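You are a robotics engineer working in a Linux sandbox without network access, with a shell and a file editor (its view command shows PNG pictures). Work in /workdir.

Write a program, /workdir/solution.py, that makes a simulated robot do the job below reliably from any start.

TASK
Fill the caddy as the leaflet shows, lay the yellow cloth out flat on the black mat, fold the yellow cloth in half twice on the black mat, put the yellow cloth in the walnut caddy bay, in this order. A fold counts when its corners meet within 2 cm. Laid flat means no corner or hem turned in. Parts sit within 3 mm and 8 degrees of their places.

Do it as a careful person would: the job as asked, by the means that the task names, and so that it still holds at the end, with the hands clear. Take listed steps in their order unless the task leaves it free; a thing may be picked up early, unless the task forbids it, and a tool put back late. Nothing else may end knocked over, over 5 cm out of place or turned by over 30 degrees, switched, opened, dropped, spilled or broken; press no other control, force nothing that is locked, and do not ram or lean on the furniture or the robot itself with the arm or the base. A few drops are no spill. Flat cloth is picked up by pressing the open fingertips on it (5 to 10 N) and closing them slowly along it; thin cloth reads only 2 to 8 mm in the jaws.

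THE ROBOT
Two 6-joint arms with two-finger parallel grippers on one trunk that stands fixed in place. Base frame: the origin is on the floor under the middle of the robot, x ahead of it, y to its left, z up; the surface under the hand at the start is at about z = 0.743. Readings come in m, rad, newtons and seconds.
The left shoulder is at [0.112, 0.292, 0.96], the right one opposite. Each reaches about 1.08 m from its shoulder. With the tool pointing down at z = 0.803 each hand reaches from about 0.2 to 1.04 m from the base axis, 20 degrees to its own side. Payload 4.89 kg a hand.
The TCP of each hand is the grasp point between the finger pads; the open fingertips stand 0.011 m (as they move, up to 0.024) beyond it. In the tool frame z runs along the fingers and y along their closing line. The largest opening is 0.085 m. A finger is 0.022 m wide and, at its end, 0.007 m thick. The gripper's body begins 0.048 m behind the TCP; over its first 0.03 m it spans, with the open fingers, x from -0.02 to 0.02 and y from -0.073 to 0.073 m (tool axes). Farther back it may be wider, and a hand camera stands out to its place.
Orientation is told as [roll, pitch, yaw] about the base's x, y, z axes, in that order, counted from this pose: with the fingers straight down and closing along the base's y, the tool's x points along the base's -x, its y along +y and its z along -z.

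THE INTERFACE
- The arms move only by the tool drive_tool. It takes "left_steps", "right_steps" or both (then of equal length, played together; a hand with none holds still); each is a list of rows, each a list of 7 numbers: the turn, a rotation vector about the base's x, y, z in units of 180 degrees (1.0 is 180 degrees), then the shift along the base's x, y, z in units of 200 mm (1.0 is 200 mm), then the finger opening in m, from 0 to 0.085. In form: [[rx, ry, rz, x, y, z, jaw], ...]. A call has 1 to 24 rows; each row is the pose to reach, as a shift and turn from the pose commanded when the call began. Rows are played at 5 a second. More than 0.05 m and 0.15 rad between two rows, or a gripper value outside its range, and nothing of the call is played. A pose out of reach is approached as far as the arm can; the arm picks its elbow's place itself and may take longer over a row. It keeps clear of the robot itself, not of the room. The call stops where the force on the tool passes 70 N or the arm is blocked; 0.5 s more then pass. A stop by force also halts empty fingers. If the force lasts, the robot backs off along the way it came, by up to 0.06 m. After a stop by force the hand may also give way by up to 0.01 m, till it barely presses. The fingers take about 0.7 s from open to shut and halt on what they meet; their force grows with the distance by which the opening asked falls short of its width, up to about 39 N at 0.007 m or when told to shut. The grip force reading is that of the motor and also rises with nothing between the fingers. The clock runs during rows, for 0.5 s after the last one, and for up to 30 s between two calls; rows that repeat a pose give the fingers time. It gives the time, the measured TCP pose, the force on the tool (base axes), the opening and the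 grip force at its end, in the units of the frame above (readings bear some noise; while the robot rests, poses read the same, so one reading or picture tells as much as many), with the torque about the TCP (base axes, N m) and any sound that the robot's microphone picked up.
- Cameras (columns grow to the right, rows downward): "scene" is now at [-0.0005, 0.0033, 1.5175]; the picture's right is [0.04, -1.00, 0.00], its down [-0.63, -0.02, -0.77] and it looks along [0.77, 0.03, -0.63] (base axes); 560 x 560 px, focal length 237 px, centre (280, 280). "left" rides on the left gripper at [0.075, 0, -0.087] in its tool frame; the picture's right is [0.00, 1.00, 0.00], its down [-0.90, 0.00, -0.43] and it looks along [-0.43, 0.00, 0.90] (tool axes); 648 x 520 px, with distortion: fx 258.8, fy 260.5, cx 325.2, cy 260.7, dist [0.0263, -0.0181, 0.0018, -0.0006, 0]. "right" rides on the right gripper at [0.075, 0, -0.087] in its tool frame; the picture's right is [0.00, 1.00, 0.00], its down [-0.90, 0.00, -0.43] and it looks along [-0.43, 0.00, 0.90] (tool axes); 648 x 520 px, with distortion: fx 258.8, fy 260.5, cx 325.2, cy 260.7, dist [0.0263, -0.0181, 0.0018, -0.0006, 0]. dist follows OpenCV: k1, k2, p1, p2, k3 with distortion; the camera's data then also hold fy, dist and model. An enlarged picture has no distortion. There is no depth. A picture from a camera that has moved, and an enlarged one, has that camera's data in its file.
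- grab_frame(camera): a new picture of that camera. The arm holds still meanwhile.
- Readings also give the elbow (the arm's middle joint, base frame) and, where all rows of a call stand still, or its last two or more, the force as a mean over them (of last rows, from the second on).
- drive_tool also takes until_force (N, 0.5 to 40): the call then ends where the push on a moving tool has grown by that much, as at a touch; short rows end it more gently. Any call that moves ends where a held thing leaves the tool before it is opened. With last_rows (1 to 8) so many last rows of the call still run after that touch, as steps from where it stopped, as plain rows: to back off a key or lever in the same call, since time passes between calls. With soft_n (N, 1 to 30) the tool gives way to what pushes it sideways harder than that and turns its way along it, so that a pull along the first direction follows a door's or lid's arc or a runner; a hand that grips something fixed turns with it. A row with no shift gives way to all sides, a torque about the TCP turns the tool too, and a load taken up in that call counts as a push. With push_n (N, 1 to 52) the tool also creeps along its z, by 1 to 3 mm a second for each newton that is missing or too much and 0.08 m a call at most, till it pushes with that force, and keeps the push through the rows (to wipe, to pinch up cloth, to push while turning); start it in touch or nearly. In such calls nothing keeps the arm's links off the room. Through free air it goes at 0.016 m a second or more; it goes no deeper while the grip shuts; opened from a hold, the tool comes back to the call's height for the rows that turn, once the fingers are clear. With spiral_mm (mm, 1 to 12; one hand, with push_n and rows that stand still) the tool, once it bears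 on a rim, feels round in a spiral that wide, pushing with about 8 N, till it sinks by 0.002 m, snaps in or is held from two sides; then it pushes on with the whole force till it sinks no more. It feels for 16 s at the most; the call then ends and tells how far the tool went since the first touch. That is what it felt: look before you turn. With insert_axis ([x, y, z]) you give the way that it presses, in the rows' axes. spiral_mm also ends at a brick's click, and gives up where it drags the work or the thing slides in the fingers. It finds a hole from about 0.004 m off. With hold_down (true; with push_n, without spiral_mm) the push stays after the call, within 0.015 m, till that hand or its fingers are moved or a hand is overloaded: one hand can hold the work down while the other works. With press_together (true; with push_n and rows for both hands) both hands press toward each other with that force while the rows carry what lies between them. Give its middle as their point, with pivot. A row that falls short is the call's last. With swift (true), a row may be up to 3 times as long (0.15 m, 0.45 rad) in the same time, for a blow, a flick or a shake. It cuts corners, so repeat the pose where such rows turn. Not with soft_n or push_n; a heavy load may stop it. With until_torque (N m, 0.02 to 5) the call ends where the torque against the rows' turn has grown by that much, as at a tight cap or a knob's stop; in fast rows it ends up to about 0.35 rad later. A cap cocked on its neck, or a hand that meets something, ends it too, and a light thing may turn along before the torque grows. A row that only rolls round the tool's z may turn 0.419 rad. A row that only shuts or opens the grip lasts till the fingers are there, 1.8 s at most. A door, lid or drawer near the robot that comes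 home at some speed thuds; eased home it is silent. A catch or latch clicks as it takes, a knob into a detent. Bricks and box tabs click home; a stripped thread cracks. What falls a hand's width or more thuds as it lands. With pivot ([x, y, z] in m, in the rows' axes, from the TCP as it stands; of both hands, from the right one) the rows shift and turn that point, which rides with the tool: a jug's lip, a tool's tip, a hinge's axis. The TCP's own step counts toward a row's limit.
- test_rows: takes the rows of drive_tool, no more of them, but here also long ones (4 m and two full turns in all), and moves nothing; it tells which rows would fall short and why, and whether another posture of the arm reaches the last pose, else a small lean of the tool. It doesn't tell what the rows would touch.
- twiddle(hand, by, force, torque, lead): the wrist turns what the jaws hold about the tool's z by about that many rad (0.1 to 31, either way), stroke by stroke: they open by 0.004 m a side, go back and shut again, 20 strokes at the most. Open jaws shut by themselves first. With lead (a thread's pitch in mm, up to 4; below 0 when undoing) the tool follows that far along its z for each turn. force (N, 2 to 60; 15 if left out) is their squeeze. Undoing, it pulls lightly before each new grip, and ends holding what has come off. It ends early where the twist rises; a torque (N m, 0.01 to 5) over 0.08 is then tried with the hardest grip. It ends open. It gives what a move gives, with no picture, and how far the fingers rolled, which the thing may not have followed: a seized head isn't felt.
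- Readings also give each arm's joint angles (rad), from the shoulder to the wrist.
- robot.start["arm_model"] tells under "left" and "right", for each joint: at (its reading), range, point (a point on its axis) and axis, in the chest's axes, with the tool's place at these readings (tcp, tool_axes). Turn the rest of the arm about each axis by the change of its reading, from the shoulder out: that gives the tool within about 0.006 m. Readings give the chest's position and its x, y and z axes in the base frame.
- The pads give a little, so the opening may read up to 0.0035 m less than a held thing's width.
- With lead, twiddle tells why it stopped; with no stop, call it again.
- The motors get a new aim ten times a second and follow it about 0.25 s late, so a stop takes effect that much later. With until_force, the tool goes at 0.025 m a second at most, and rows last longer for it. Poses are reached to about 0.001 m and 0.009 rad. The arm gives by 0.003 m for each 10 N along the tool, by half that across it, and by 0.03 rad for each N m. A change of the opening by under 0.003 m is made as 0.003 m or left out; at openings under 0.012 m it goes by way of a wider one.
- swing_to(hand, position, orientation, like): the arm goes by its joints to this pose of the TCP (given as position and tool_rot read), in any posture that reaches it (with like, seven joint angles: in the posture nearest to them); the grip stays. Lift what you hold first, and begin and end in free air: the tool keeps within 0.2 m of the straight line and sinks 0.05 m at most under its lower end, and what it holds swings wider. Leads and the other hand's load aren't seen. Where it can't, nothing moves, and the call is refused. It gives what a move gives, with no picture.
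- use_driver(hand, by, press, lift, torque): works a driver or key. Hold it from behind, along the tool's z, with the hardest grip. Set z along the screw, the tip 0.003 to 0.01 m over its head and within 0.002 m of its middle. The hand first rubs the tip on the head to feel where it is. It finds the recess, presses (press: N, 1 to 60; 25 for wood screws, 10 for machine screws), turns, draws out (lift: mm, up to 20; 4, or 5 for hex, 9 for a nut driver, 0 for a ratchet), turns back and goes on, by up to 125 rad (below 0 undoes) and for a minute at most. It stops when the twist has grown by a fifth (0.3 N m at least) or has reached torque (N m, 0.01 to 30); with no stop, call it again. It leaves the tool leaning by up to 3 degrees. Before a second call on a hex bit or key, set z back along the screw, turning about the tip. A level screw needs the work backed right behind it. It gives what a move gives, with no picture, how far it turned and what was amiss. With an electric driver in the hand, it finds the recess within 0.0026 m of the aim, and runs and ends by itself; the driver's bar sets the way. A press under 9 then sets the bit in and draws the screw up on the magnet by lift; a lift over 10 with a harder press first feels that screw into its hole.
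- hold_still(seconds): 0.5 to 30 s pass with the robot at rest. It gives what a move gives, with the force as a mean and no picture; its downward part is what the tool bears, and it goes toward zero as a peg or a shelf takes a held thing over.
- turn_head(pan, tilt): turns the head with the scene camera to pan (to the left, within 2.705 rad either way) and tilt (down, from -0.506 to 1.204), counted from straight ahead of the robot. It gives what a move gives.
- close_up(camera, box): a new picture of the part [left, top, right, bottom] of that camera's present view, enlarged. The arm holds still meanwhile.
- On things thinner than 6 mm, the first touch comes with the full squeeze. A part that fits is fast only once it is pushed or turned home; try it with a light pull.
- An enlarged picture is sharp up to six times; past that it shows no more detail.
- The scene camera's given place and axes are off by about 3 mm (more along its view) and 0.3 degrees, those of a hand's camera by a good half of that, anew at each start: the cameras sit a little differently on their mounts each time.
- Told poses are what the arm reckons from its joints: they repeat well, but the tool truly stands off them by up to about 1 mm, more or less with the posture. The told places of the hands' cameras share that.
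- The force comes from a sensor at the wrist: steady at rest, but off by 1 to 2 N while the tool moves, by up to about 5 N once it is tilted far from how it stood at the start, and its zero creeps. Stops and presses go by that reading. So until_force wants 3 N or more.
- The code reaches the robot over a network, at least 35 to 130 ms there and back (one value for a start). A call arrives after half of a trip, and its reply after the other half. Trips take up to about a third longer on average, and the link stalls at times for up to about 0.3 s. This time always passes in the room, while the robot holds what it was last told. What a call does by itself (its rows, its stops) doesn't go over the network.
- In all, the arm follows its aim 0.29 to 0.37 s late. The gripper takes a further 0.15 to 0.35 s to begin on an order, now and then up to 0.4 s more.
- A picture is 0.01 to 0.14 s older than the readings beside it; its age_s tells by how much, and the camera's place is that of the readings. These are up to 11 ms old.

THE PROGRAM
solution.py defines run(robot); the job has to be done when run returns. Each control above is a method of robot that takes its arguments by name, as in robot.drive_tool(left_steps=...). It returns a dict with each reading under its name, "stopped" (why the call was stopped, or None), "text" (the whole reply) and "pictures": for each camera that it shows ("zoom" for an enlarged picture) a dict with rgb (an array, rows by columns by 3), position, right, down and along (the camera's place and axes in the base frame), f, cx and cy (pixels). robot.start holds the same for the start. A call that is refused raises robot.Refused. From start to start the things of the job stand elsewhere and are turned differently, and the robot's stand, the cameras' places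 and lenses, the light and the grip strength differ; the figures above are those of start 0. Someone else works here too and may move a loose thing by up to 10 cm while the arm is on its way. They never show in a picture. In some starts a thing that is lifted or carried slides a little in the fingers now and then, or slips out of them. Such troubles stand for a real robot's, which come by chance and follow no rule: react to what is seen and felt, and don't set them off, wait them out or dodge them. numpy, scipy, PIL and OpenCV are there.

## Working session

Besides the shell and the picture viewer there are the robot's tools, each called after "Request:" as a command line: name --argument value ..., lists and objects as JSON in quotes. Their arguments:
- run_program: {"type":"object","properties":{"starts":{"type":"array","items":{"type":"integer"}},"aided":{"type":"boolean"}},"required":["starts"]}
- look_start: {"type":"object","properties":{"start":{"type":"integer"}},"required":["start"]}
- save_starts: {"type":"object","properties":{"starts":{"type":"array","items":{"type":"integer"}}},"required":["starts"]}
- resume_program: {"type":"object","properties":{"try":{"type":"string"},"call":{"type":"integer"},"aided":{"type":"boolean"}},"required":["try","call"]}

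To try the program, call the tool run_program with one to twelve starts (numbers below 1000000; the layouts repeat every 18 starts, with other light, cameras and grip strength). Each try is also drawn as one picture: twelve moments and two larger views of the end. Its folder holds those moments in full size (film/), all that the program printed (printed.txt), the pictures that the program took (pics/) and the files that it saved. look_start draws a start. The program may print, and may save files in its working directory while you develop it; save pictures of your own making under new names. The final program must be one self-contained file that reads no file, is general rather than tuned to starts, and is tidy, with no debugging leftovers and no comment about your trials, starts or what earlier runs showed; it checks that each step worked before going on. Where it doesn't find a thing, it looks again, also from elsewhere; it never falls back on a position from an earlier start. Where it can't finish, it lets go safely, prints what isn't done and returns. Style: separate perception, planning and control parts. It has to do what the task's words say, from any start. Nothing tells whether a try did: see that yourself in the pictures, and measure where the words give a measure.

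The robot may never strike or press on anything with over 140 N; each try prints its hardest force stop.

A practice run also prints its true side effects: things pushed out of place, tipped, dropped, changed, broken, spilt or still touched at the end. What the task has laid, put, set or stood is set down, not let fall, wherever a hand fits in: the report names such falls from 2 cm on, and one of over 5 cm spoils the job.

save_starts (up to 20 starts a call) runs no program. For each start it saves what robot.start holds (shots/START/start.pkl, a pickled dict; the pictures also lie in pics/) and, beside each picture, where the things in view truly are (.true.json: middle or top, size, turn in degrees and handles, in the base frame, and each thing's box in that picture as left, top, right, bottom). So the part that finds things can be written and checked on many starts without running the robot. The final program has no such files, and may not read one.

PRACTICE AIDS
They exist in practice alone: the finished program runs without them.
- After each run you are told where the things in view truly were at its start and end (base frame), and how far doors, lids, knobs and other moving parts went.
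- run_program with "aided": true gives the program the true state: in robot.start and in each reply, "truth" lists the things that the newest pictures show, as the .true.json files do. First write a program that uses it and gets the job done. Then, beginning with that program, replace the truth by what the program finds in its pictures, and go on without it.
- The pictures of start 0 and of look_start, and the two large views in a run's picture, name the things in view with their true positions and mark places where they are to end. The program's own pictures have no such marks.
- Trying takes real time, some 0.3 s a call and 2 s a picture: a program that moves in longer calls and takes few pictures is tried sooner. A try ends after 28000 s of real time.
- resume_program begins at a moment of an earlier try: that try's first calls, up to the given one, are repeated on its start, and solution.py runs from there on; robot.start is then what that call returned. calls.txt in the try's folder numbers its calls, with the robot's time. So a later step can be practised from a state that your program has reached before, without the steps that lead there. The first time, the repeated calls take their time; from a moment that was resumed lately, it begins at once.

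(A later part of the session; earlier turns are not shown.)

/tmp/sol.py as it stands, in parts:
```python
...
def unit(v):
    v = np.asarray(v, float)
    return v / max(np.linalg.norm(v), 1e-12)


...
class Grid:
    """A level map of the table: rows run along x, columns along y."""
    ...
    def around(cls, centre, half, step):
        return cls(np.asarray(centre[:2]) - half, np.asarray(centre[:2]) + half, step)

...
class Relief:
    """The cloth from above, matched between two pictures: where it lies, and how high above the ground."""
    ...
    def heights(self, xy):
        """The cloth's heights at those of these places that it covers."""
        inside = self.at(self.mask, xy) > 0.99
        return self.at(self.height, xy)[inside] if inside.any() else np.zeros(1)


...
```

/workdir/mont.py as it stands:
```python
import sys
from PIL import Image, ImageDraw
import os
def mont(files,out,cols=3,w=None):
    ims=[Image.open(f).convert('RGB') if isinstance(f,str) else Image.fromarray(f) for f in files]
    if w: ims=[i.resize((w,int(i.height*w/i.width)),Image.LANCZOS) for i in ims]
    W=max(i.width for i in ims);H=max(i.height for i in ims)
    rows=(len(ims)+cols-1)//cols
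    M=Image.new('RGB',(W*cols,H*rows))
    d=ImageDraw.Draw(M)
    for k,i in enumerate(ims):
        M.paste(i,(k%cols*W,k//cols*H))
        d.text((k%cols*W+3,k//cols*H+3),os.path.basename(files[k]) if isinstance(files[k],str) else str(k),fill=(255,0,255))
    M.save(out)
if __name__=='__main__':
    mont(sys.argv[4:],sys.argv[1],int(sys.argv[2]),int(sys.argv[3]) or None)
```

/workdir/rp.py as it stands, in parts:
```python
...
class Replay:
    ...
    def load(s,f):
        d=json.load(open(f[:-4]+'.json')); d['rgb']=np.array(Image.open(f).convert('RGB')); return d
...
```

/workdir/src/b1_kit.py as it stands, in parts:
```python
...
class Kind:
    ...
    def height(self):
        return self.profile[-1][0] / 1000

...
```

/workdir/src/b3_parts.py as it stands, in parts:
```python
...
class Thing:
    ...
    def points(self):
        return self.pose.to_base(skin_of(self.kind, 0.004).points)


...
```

View /tmp/m.png

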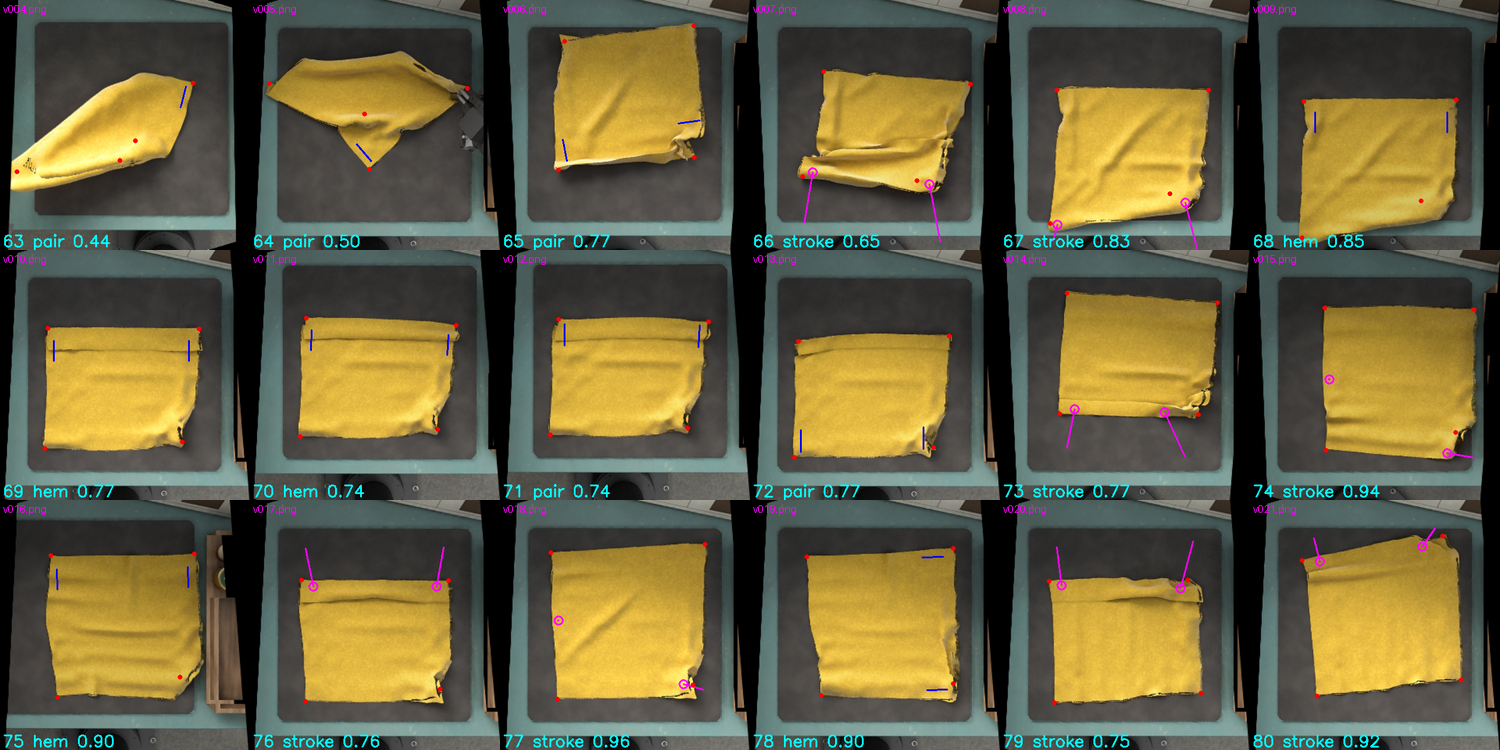

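```bash
cd /workdir; for s in 181 183 184 188 190 192 197; do grep -B3 ">> corner" runs/080_start$s/log.txt | grep drive | grep -o "[lr][a-z]* n=[0-9]* \|w=[0-9.]* g=[0-9.]*" | tr '\n' ' '; echo $s; done; python3 mont.py /tmp/m.png 5 300 runs/080_start188/c0*.png runs/080_start188/v019.png runs/080_start192/c0*.png runs/080_start192/v014.png runs/080_start192/h014.png runs/080_start197/c0*.png runs/080_start197/v017.png runs/080_start183/c0*.png runs/080_start183/v020.png; cat > t_h.py <<'E'
from rp import *
def note(tag,**k):
    if tag=='stack': L.append(k)
dev.note=note
for f in sorted(glob.glob('runs/080_*/n*_folded.pkl')):
    d=os.path.dirname(f); n=int(os.path.basename(f)[1:4])
    ps=[p for p in sorted(glob.glob(d+'/d*_frame.pkl')) if int(os.path.basename(p)[1:4])<=n]
    views,c,half,bench,cl=pickle.load(open(f,'rb')); r=Relief(views,bench,c,half); C=np.array(cl['own_corners']); m=r.middle
    tip=C[np.argmax(C[:,2])]; 
    hs=[r.heights(Grid.around(tip[:2]+unit(m-tip[:2])*k,0.006,0.0015).points(0)[...,:2].reshape(-1,2)) for k in (0.0,0.008,0.016)]
    print(f[10:-11],'z',np.round((C[:,2]-r.at(r.ground,tip[:2]))*1000),'h',[(round(float(np.median(h))*1000),round(float(h.max())*1000)) for h in hs],'mid',round(float(np.median(r.height[r.mask]))*1000))
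E
timeout 200 python3 -u t_h.py
```

```text
left n=24  w=0.0021 g=31.2 right n=24  w=0.0023 g=3.7 left n=1  w=0.0021 g=30.7 right n=1  w=0.0023 g=4.6 181
left n=24  w=0.0019 g=21.7 right n=24  w=0.0019 g=21.1 left n=1  w=0.0019 g=21.8 right n=1  w=0.0019 g=21.4 left n=24  w=0.0019 g=22.1 right n=24  w=0.0019 g=21.4 left n=1  w=0.0019 g=22.1 right n=1  w=0.0019 g=21.7 183
left n=24  w=0.002 g=38.4 right n=24  w=0.002 g=39.1 left n=1  w=0.002 g=39.3 right n=1  w=0.002 g=38.9 184
left n=24  w=0.002 g=20.7 right n=24  w=0.0015 g=21.4 left n=1  w=0.002 g=20.9 right n=1  w=0.0015 g=20.7 188
left n=24  w=0.0019 g=29.5 right n=24  w=0.0024 g=9.9 left n=1  w=0.0019 g=30.0 right n=1  w=0.0024 g=10.1 190
left n=24  w=0.002 g=39.9 right n=24  w=0.0025 g=5.1 left n=1  w=0.002 g=40.0 right n=1  w=0.0025 g=5.4 192
left n=24  w=0.0016 g=23.8 right n=24  w=0.002 g=23.6 left n=1  w=0.0016 g=23.4 right n=1  w=0.002 g=23.4 197
tart181/n081 z [ 3.  2.  2. 13.] h [(8, 9), (7, 9), (7, 7)] mid 8
tart181/n082 z [ 1.  1.  1. 12.] h [(7, 10), (5, 10), (5, 9)] mid 13
tart183/n075 z [1. 9. 2. 2.] h [(7, 7), (7, 7), (6, 7)] mid 6
tart183/n076 z [ 1. 12. 12.  4.] h [(11, 12), (8, 12), (5, 8)] mid 9
tart183/n086 z [ 5.  1. 17.  2.] h [(15, 17), (15, 17), (13, 15)] mid 10
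tart184/n067 z [2. 1. 8. 3.] h [(8, 12), (11, 12), (10, 12)] mid 9
tart184/n068 z [1. 1. 8. 4.] h [(8, 9), (9, 9), (8, 9)] mid 9
tart188/n064 z [16.  6.  1.  9.] h [(12, 17), (12, 17), (11, 16)] mid 10
tart188/n065 z [16.  6.  1.  9.] h [(12, 12), (12, 17), (11, 17)] mid 9
tart190/n074 z [2. 1. 4. 5.] h [(4, 6), (6, 8), (6, 10)] mid 6
tart190/n075 z [1. 1. 3. 1.] h [(4, 4), (4, 5), (5, 6)] mid 9
tart192/n076 z [ 1.  2. 10. 19.] h [(8, 14), (8, 26), (6, 26)] mid 9
tart192/n077 z [ 1.  2. 10. 19.] h [(3, 8), (4, 8), (4, 6)] mid 9
tart197/n063 z [1. 3. 1. 1.] h [(3, 5), (4, 6), (6, 7)] mid 8
```

View /tmp/m.png

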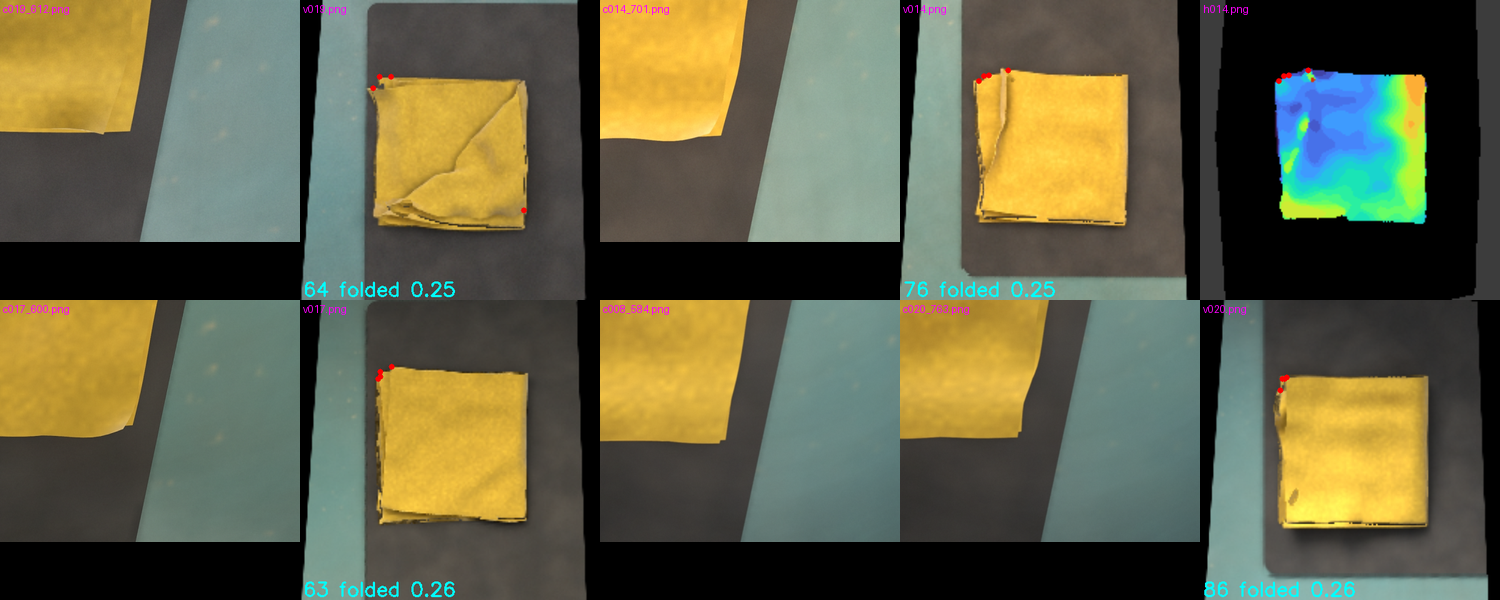

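```bash
cd /workdir && wc -l src/*.py && cat src/h_run.py && cat src/g_fold.py
```

```text
   337 src/a_geometry.py
   111 src/b1_kit.py
   266 src/b2_see.py
   438 src/b3_parts.py
   345 src/b4_cloth.py
   267 src/b9_plan_parts.py
   359 src/b9z_plan_cloth.py
   163 src/b9zz_plan_fold.py
   153 src/c_control.py
   104 src/d_survey.py
   253 src/e_parts.py
   223 src/f_cloth.py
   117 src/g_fold.py
    27 src/h_run.py
  3163 total


# =============================================================================
# The whole job
# =============================================================================

def hands_off(rig):
    """Sets down whatever the hands still hold, and takes them clear of the table."""
    for hand in HANDS:
        if rig.jaw[hand] == 0 and rig.width(hand) > 0.0007:
            rig.move({hand: rig.aim[hand].at_z(MAT_Z + 0.03)}, until_force=4)
            rig.set_jaws([hand], rig.width(hand) + 0.015, rows=3)
    step_aside(rig, *HANDS)


def run(robot):
    rig = Rig(robot)
    undone = ["filling the caddy", "laying the cloth flat, folding it twice and putting it in the bay"]
    try:
        world = World(set_up(rig))
        fill_caddy(rig, world)
        undone.pop(0)
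        put_cloth_away(rig, world)
    except (Unfinished, robot.Refused) as trouble:
        print(f"Stopped, because {trouble}. Not done: {'; '.join(undone)}.")
    finally:
        hands_off(rig)


# =============================================================================
# The job, last stage: folding the cloth twice and putting it in the bay
# =============================================================================

CORNERS_APART = 0.018


def open_corners(rig, pattern, frame):
    """The two open corners of the halved cloth; None unless both layers end there."""
    view = rig.zoom("scene", frame.to_base(corners_of((0.08, 0.0), (0.2, 0.36), MAT_Z)))
    outer = np.array([corner_near(view, frame, expected, 0.005) for expected in HALVED])
    tops = [pattern.corner_near([view], frame, expected, lambda xy: MAT_Z + 0.003) for expected in HALVED]
    note('halved', picture=view, outer=(outer * 1000).round().tolist(), tops=[t is not None and (t * 1000).round().tolist() for t in tops],
         true=[(frame.to_local(c)[:2] * 1000).round().tolist() for c in SPY[0].things.get('yellow cloth', {}).get('own_corners', [])])
    together = all(top is not None and dist(top, corner) < 0.012 and top[0] < HALVED[0, 0] + 0.0085 for top, corner in zip(tops, outer))
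    return outer if together and np.all(np.abs(outer - HALVED) < (0.0085, 0.012)) else None


def fold_once(rig, holds, pattern, frame):
    """Folds the flat cloth in half and keeps hold of the crease. Returns its two open corners; None where it failed."""
    if not pinch_up(rig, holds):
        return None
    hang, lay_down, lift_again = placed(halving(), frame, rig.arm)
    lift = Step({hold.hand: [over_fingertips(rig.arm[hold.hand], at_height(hold.pinch.spot, MAT_Z + z), bearing(hold.pinch.inward))
                             for z in (0.06, 0.17)] for hold in holds}, settle=2, holding=HANDS)
    for first in (lift, lift_again, lift_again):
        if not run_script(rig, [first, hang, lay_down]):
            return None
        corners = open_corners(rig, pattern, frame)
        if corners is not None:
            return corners
    return None


def fold_again(rig, frame, corners):
    """Folds the halved cloth in half again and lets it go. Returns whether the hands kept their holds."""
    if not run_script(rig, placed(taking_hem(corners[1]) + turning_over(corners)[:1], frame, rig.arm)):
        return False
    view = rig.zoom(RIGHT, frame.to_base(corners_of(corners[0], (0.1, 0.1), MAT_Z)))
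    fixed = corner_near(view, frame, corners[0], 0.002)
    note('corner', view=view, at=(fixed * 1000).round(), true=[(frame.to_local(c)[:2] * 1000).round().tolist() for c in SPY[0].things.get('yellow cloth', {}).get('own_corners', [])])
    return dist(fixed, corners[0]) < 0.035 and run_script(rig, placed(turning_over(np.array([fixed, corners[1]]))[1:], frame, rig.arm))


def check_stack(rig, world, expected, pattern):
    """The folded cloth near a level pose; None unless it is a quarter whose corners meet."""
    step_aside(rig, LEFT)
    for distance in (0.36, 0.3):
        relief = scan(rig, world, RIGHT, expected.p[:2], half=0.15, distance=distance)
        stack = measure_stack(relief, pattern, bearing(expected.axes[:, 0])) if relief.share > 0.1 else None
        note('folded', relief=relief, stack=stack and ((stack.size * 1000).round(), round(stack.fill, 2), round(float(stack.spread), 3)))
        if not (stack and stack.is_a_quarter):
            break
        if np.isfinite(stack.spread):
            return stack if stack.spread < CORNERS_APART else None
    return None


def fold_twice(rig, world, flat):
    """Folds the flat cloth with this pattern in half twice on the mat.

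    Returns the stack and the pattern of its topmost layer; None where it isn't folded well.
    """
    find_moved_caddy(rig, world)
    mat, obstacles = world.bench.mat, world.obstacles()
    frame = next((frame for frame, stages in fold_frames(rig.arm, mat, obstacles) if rig.can_follow(stages)), None)
    if frame is None:
        raise Unfinished("there is no room to fold the cloth")
    holds = plan_halving_holds(rig.arm, flat.corners, obstacles)
    if holds is None:
        return None
    pattern = flat.turned(bearing(holds[0].pinch.spot - holds[1].pinch.spot) - np.pi / 2)
    note('frame', at=(frame.p - mat.p)[:2], dump=pattern)
    corners = fold_once(rig, holds, pattern, frame)
    if corners is None or not fold_again(rig, frame, corners):
        release(rig, world, *HANDS)
        return None
    rig.move({hand: risen(rig, hand, TRAVEL_Z - 0.04) for hand in HANDS})
    stack = check_stack(rig, world, frame @ level_pose(0.06, CLOTH_SIDE / 4, 0.0), pattern.turned(np.pi))
    return (stack, pattern.turned(np.pi)) if stack and is_on_mat(stack.corners, mat, 0.012) else None


def take_crease(rig, stack):
    """Takes the stack by the middle of its last crease. Returns whether every layer is in the jaws."""
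    for rise in (0.0075, 0.009, 0.0065):
        rows = ploughing(stack, rise)
        first = rows[0][0]
        if rig.move({RIGHT: [risen(rig, RIGHT, MAT_Z + 0.06), first.raised(0.03), first]}, jaw=PINCH_JAW):
            return False
        rig.play({RIGHT: rows}, push_n=8)
        note('plough', w=rig.width(RIGHT), rise=rise)
        if rig.jaw[RIGHT] == 0 and rig.width(RIGHT) > 0.005:
            return True
        rig.move({RIGHT: rig.aim[RIGHT].raised(0.004)})
        rig.move({RIGHT: rig.aim[RIGHT].shifted(0.004 * UP - 0.016 * stack.pose.axes[:, 1])}, jaw=0.03, speed=0.03, settle=1)
    return False


def stow(rig, world, stack, pattern):
    """Lays the folded cloth into the caddy's bay. Returns whether it lies there, still folded."""
    caddy = world.bench.caddy
    if not (take_crease(rig, stack) and run_script(rig, drawing_in(rig.aim[RIGHT], caddy))):
        release(rig, world, RIGHT)
        return False
    stack = check_stack(rig, world, caddy @ level_pose(*BAY_CENTRE, 0.0), pattern)
    return stack is not None and is_in_bay(stack.corners, caddy)


def put_cloth_away(rig, world):
    """Lays the cloth flat, folds it and stows it; where a step fails it begins again with laying it flat."""
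    for _ in range(6):
        folded = fold_twice(rig, world, spread_out(rig, world))
        if folded and stow(rig, world, *folded):
            return
    raise Unfinished("the cloth could not be folded and put in the bay")
```

```bash
cd /workdir && cat src/b9zz_plan_fold.py && cat drv_full.py && cat solution.py | head -80
```

```text
# =============================================================================
# Planning: folding the cloth and laying it into the bay
# =============================================================================
# The folds are planned in a level frame whose origin lies between the fingertips as the first fold ends. Its x runs
# from the crease to the open edge and its y to the left.

HEM_INSET = 0.014
HALF_SPAN = CLOTH_SIDE / 2 - HEM_INSET
HALVED = np.array([[0.133, CLOTH_SIDE / 2 + 0.002], [0.133, -CLOTH_SIDE / 2 - 0.002]])
CREASE_GRIP, CORNER_GRIP = np.array([0.004, 0.02 - HALF_SPAN]), np.array([-0.013, 0.02])
FOLD_SITES = ((-0.12, 0.025), (-0.14, 0.022), (-0.158, 0.015), (-0.095, 0.025), (-0.07, 0.028), (-0.04, 0.028), (-0.025, 0.028))
SCOOP_GAP = 0.002


def tips_at(xy, z, axes, jaw=0.0):
    """The pose with the fingertips so high over a point of the mat."""
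    return Pose(at_height(xy, MAT_Z + z) - axes[:, 2] * fingertip_reach(jaw), axes)


def scoop_at(xy, z, axes, jaw):
    """The pose of a leaning hand with the edge of its lower pad over a point, and that finger so high over the mat."""
    side, reach = -np.sign(axes[2, 1]), fingertip_reach(jaw)
    drop = min((axes @ [x * FINGER_WIDTH / 2, side * (jaw / 2 + FINGER_THICKNESS), reach])[2] for x in (-1, 1))
    return Pose(at_height(xy - (axes @ [0.0, side * jaw / 2, reach])[:2], MAT_Z + z - drop), axes)


def within_reach(arm, pose):
    """The pose leaned about its fingertips, away from the shoulder, as far as the reach asks."""
    return pose if arm.spare(pose) > 0.006 else over_fingertips(arm, fingertips(pose), *yaw_and_lean(pose.axes))


def placed(steps, frame, arms):
    """Steps given in a frame, in the base frame."""
    return [replace(step, ways={hand: [within_reach(arms[hand], frame @ pose) for pose in way] for hand, way in step.ways.items()})
            for step in steps]


def halving():
    """Lets the cloth hang doubled from the middles of its side hems, lays it down toward the robot, and lifts it again."""
    def ways(*stages):
        return {hand: [tips_at((x, OUTWARD[hand] * HALF_SPAN), z, tool_axes(-OUTWARD[hand] * np.pi / 2, (lean, 0.0)))
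                       for x, z, lean in stages] for hand in HANDS}

    return [Step(ways((0.225, 0.17, 0.0)), settle=2, holding=HANDS),
            Step(ways((0.21, 0.14, 0.1), (0.13, 0.105, 0.3), (0.06, 0.06, 0.55), (0.0, 0.016, 0.8)), settle=1, holding=HANDS),
            Step(ways((0.08, 0.1, 0.4)), holding=HANDS)]


def taking_hem(corner):
    """Takes both layers of the halved cloth's right-hand hem, at the crease and near the open corner at this place.

    The right hand lifts the crease for the left one to take it over. The left one then lifts the hem, so that the right
    hand can get a finger under both layers and follow them to their corner.
    """
    straight, mirrored, sideways = tool_axes(-np.pi / 2, (0.8, 0.0)), tool_axes(np.pi / 2, (0.8, 0.0)), tool_axes(0.0, (0.0, 0.7))
    fanned = turn(-0.8 * straight[:, 1] * np.sign(straight[2, 1])) @ straight
    lifted = tips_at((0.002, -HALF_SPAN), 0.028, mirrored)
    backed = lifted.shifted(-0.045 * mirrored[:, 2])
    raised = tips_at(CREASE_GRIP + (0.011, 0.0), 0.05, straight)
    entry, grip = np.array([0.054, corner[1]]), corner + CORNER_GRIP
    return [
        Step({}, {LEFT: 0.02}, settle=3),
        Step({LEFT: [tips_at((-0.04, HALF_SPAN), 0.024, straight)], RIGHT: [lifted]}, holding=(RIGHT,)),
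        Step({LEFT: [scoop_at(CREASE_GRIP + (-0.049, 0.036), 0.004, fanned, 0.03)]}, {LEFT: 0.03}, 0.15, 1),
        Step({LEFT: [scoop_at(CREASE_GRIP + (0.0, 0.016), SCOOP_GAP, fanned, 0.03)]}, speed=0.06, settle=1),
        Step({}, {RIGHT: 0.02}, settle=3),
        Step({RIGHT: [backed]}),
        Step({RIGHT: [backed.shifted(np.array([0.0, -0.06, 0.05])), scoop_at(entry - (0.0, 0.07), 0.06, sideways, 0.04)]},
             {RIGHT: 0.04}, 0.22),
        Step({LEFT: [scoop_at(CREASE_GRIP, SCOOP_GAP, straight, 0.03)]}, speed=0.06, settle=1),
        Step({LEFT: [tips_at(CREASE_GRIP, 0.012, straight)]}, {LEFT: 0.0}, settle=2, holding=(LEFT,)),
        Step({LEFT: [raised], RIGHT: [scoop_at(entry - (0.0, 0.025), 0.03, sideways, 0.04)]}, speed=0.08, settle=1, holding=(LEFT,)),
        Step({RIGHT: [scoop_at(entry - (0.0, 0.008), SCOOP_GAP + 0.001, sideways, 0.04),
                      scoop_at(entry + (0.0, 0.022), SCOOP_GAP, sideways, 0.04)]}, speed=0.05, settle=1),
        Step({LEFT: [raised, tips_at(CREASE_GRIP, 0.02, straight)],
              RIGHT: [scoop_at(grip - (back, 0.0), SCOOP_GAP, sideways, 0.04) for back in (0.03, 0.0)]}, speed=0.05, settle=1),
        Step({RIGHT: [tips_at(grip, 0.012, sideways)]}, {RIGHT: 0.0}, settle=2, holding=HANDS),
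    ]


def turning_over(corners):
    """Turns the hem held over like a page, till the right of these two open corners lies on the left one.

    The first step ends with the hem in the air and the left corner in the right hand's view.
    """
    def arc(start, end, height, angle):
        return start + (end - start) * (1 - np.cos(angle)) / 2, 0.018 + height * dist(start, end) / 2 * np.sin(angle)

    crease_end = CREASE_GRIP * (1, 0) + corners[0] - (HALVED[0, 0], 0.04)
    corner_end = corners[0] + (CORNER_GRIP[0], -0.034)
    angles = np.linspace(0, np.pi, 13)[1:]
    left = [tips_at(*arc(CREASE_GRIP, crease_end, 0.85, angle), tool_axes(angle - np.pi / 2, (0.8 + 0.45 * np.sin(angle), 0.0)))
            for angle in angles]
    right = [tips_at(*arc(corners[1] + CORNER_GRIP, corner_end, 0.9, angle), tool_axes(0.0, (0.0, max(0.0, 0.7 * (1 - angle / 1.9)))))
             for angle in angles]
    return [
        Step({LEFT: left[:8], RIGHT: right[:8]}, speed=0.08, settle=1, holding=HANDS),
        Step({LEFT: left[8:], RIGHT: right[8:]}, speed=0.08, settle=1, holding=HANDS),
        Step({RIGHT: [right[-1].shifted(np.array([0.0, 0.02, 0.0]))]}, {LEFT: 0.02, RIGHT: 0.04}, 0.035, 1),
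        Step({LEFT: [left[-1].shifted(np.array([-0.04, 0.0, 0.008]))], RIGHT: [right[-1].shifted(np.array([0.0, 0.02, 0.03]))]}, speed=0.06),
    ]


def fold_frames(arms, mat, obstacles):
    """The frames in which both folds can be made clear of the things, each with its stages, the handiest first."""
    found, script = [], halving()[:2] + taking_hem(HALVED[1]) + turning_over(HALVED)
    for site in FOLD_SITES:
        frame = mat @ level_pose(*site, 0.0)
        stages = stages_of(placed(script, frame, arms))
        if all(room(arms[hand], hand_body(jaw), pose, obstacles, girth=0.055) > 0.002
               for stage in stages for hand, (pose, jaw) in stage.items()) and all(
                capsule_gap(*(arms[hand].capsules(*stage[hand]) for hand in HANDS)) > 0.004 for stage in stages):
            leaning = max(dist(stage[hand][0].axes[:, 2], frame.axes @ wanted[hand][0].axes[:, 2])
                          for stage, wanted in zip(stages, stages_of(script)) for hand in HANDS)
            found.append((round(leaning, 2), frame, stages))
    return [option[1:] for option in sorted(found, key=lambda option: option[0])]


def plan_halving_holds(arms, corners, obstacles):
    """Holds on the middles of the two hems of the flat cloth that face the most to the left and the right; or None."""
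    middles = (corners + np.roll(corners, -1, 0)) / 2
    for side in np.argsort(-middles[:, 1])[:2]:
        holds = []
        for hand, hem in zip(HANDS, (side, (side + 2) % 4)):
            inward = unit(corners.mean(0) - middles[hem])
            pinch = Pinch(middles[hem] + HEM_INSET * inward, across(inward), inward, MAT_Z, 0.004, 0.0, CREASE_JAW)
            pose = fingertip_pose(arms[hand], pinch.spot, MAT_Z, bearing(inward), pinch.jaw)
            if pose is not None and room(arms[hand], hand_body(pinch.jaw), pose, obstacles) > 0.004:
                holds.append(Hold(hand, pinch, pose, 0.0, 0.0))
        if len(holds) == 2:
            return holds
    return None


def ploughing(stack, rise):
    """The poses and openings that plough the stack's crease, with all its layers, into the jaws.

    The inner fingertip stays on the stack, so much higher than the outer one, which slides toward it on the mat.
    """
    inward, yaw = stack.pose.axes[:2, 1], bearing(stack.pose.axes[:, 0])
    pinned = stack.pose.p[:2] + inward * (PINCH_JAW - 0.006 - stack.size[1] / 2)
    rows = []
    for jaw in PINCH_JAW * np.array([1, 1, 1, 1, 1, *np.linspace(1, 0, 13), 0, 0]):
        tilt = min(0.55, np.arcsin(min(1.0, rise / (jaw + FINGER_THICKNESS))))
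        height = 0.004 + (jaw / 2 + FINGER_THICKNESS) * np.sin(tilt)
        rows.append((tips_at(pinned - inward * jaw / 2 * np.cos(tilt), height, tool_axes(yaw, inward * tilt), PINCH_JAW), jaw))
    return rows


def drawing_in(hold, caddy):
    """Draws the stack by its crease, held with this pose, low over the rim and down into the bay."""
    def over_bay(*stages):
        return [caddy @ tips_at((BAY_CENTRE[0] - 0.004, y), z, tool_axes(0.0)) for y, z in stages]

    yaw = yaw_and_lean(hold.axes)[0]
    start = [tips_at(fingertips(hold)[:2] + shift * heading(yaw - np.pi / 2), z, tool_axes(yaw, heading(yaw + np.pi / 2) * tilt))
             for shift, z, tilt in ((0.002, 0.014, 0.25), (0.03, 0.02, 0.0))]
    return [Step({RIGHT: start + over_bay((0.21, 0.02), (0.15, 0.062))}, speed=0.07, settle=1, holding=(RIGHT,)),
            Step({RIGHT: over_bay((0.08, 0.062), (0.04, 0.04), (0.0, 0.025), (-0.046, 0.018))}, speed=0.07, settle=1, holding=(RIGHT,)),
            Step({RIGHT: over_bay((-0.062, 0.018))}, {RIGHT: 0.032}, 0.03, 1),
            Step({RIGHT: over_bay((-0.062, 0.12))})]
import sys; sys.path.insert(0,'/workdir')
from dev import *
import resource
def run(robot):
    g=begin(robot); CAP[0]=55
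    try:
        w=World(set_up(g)); BENCH[0]=w.bench; fill_caddy(g,w); log('>> parts done',round((time.time()-T0)/60)); put_cloth_away(g,w); print('done',SPY[0].n)
    except Unfinished as e: print('FAIL',e)
    finally:
        CAP[0]=0; hands_off(g); u=resource.getrusage(0); print('min',round((time.time()-T0)/60),'cpu',round(u.ru_utime/60,1),'MB',u.ru_maxrss//1024)
import sys; sys.path.insert(0,'/workdir')
from stw import *
def run(robot):
    g,w,stack,n=resume_stack(robot)
    for dx,rise,mt,jaw,gap in ((0.0,0.0055,0.4,0.042,0.004),(0.04,0.0075,0.55,0.042,0.008),(-0.04,0.004,0.4,0.042,0.008),(0,0.0055,0.4,0.042,0.013)):
        plough2(g,stack,dx,rise,mt,jaw,gap); undo(g,w,jaw)
    measure(g,w,stack.pose.p[:2]); log('>>',time.strftime('%X'))
```

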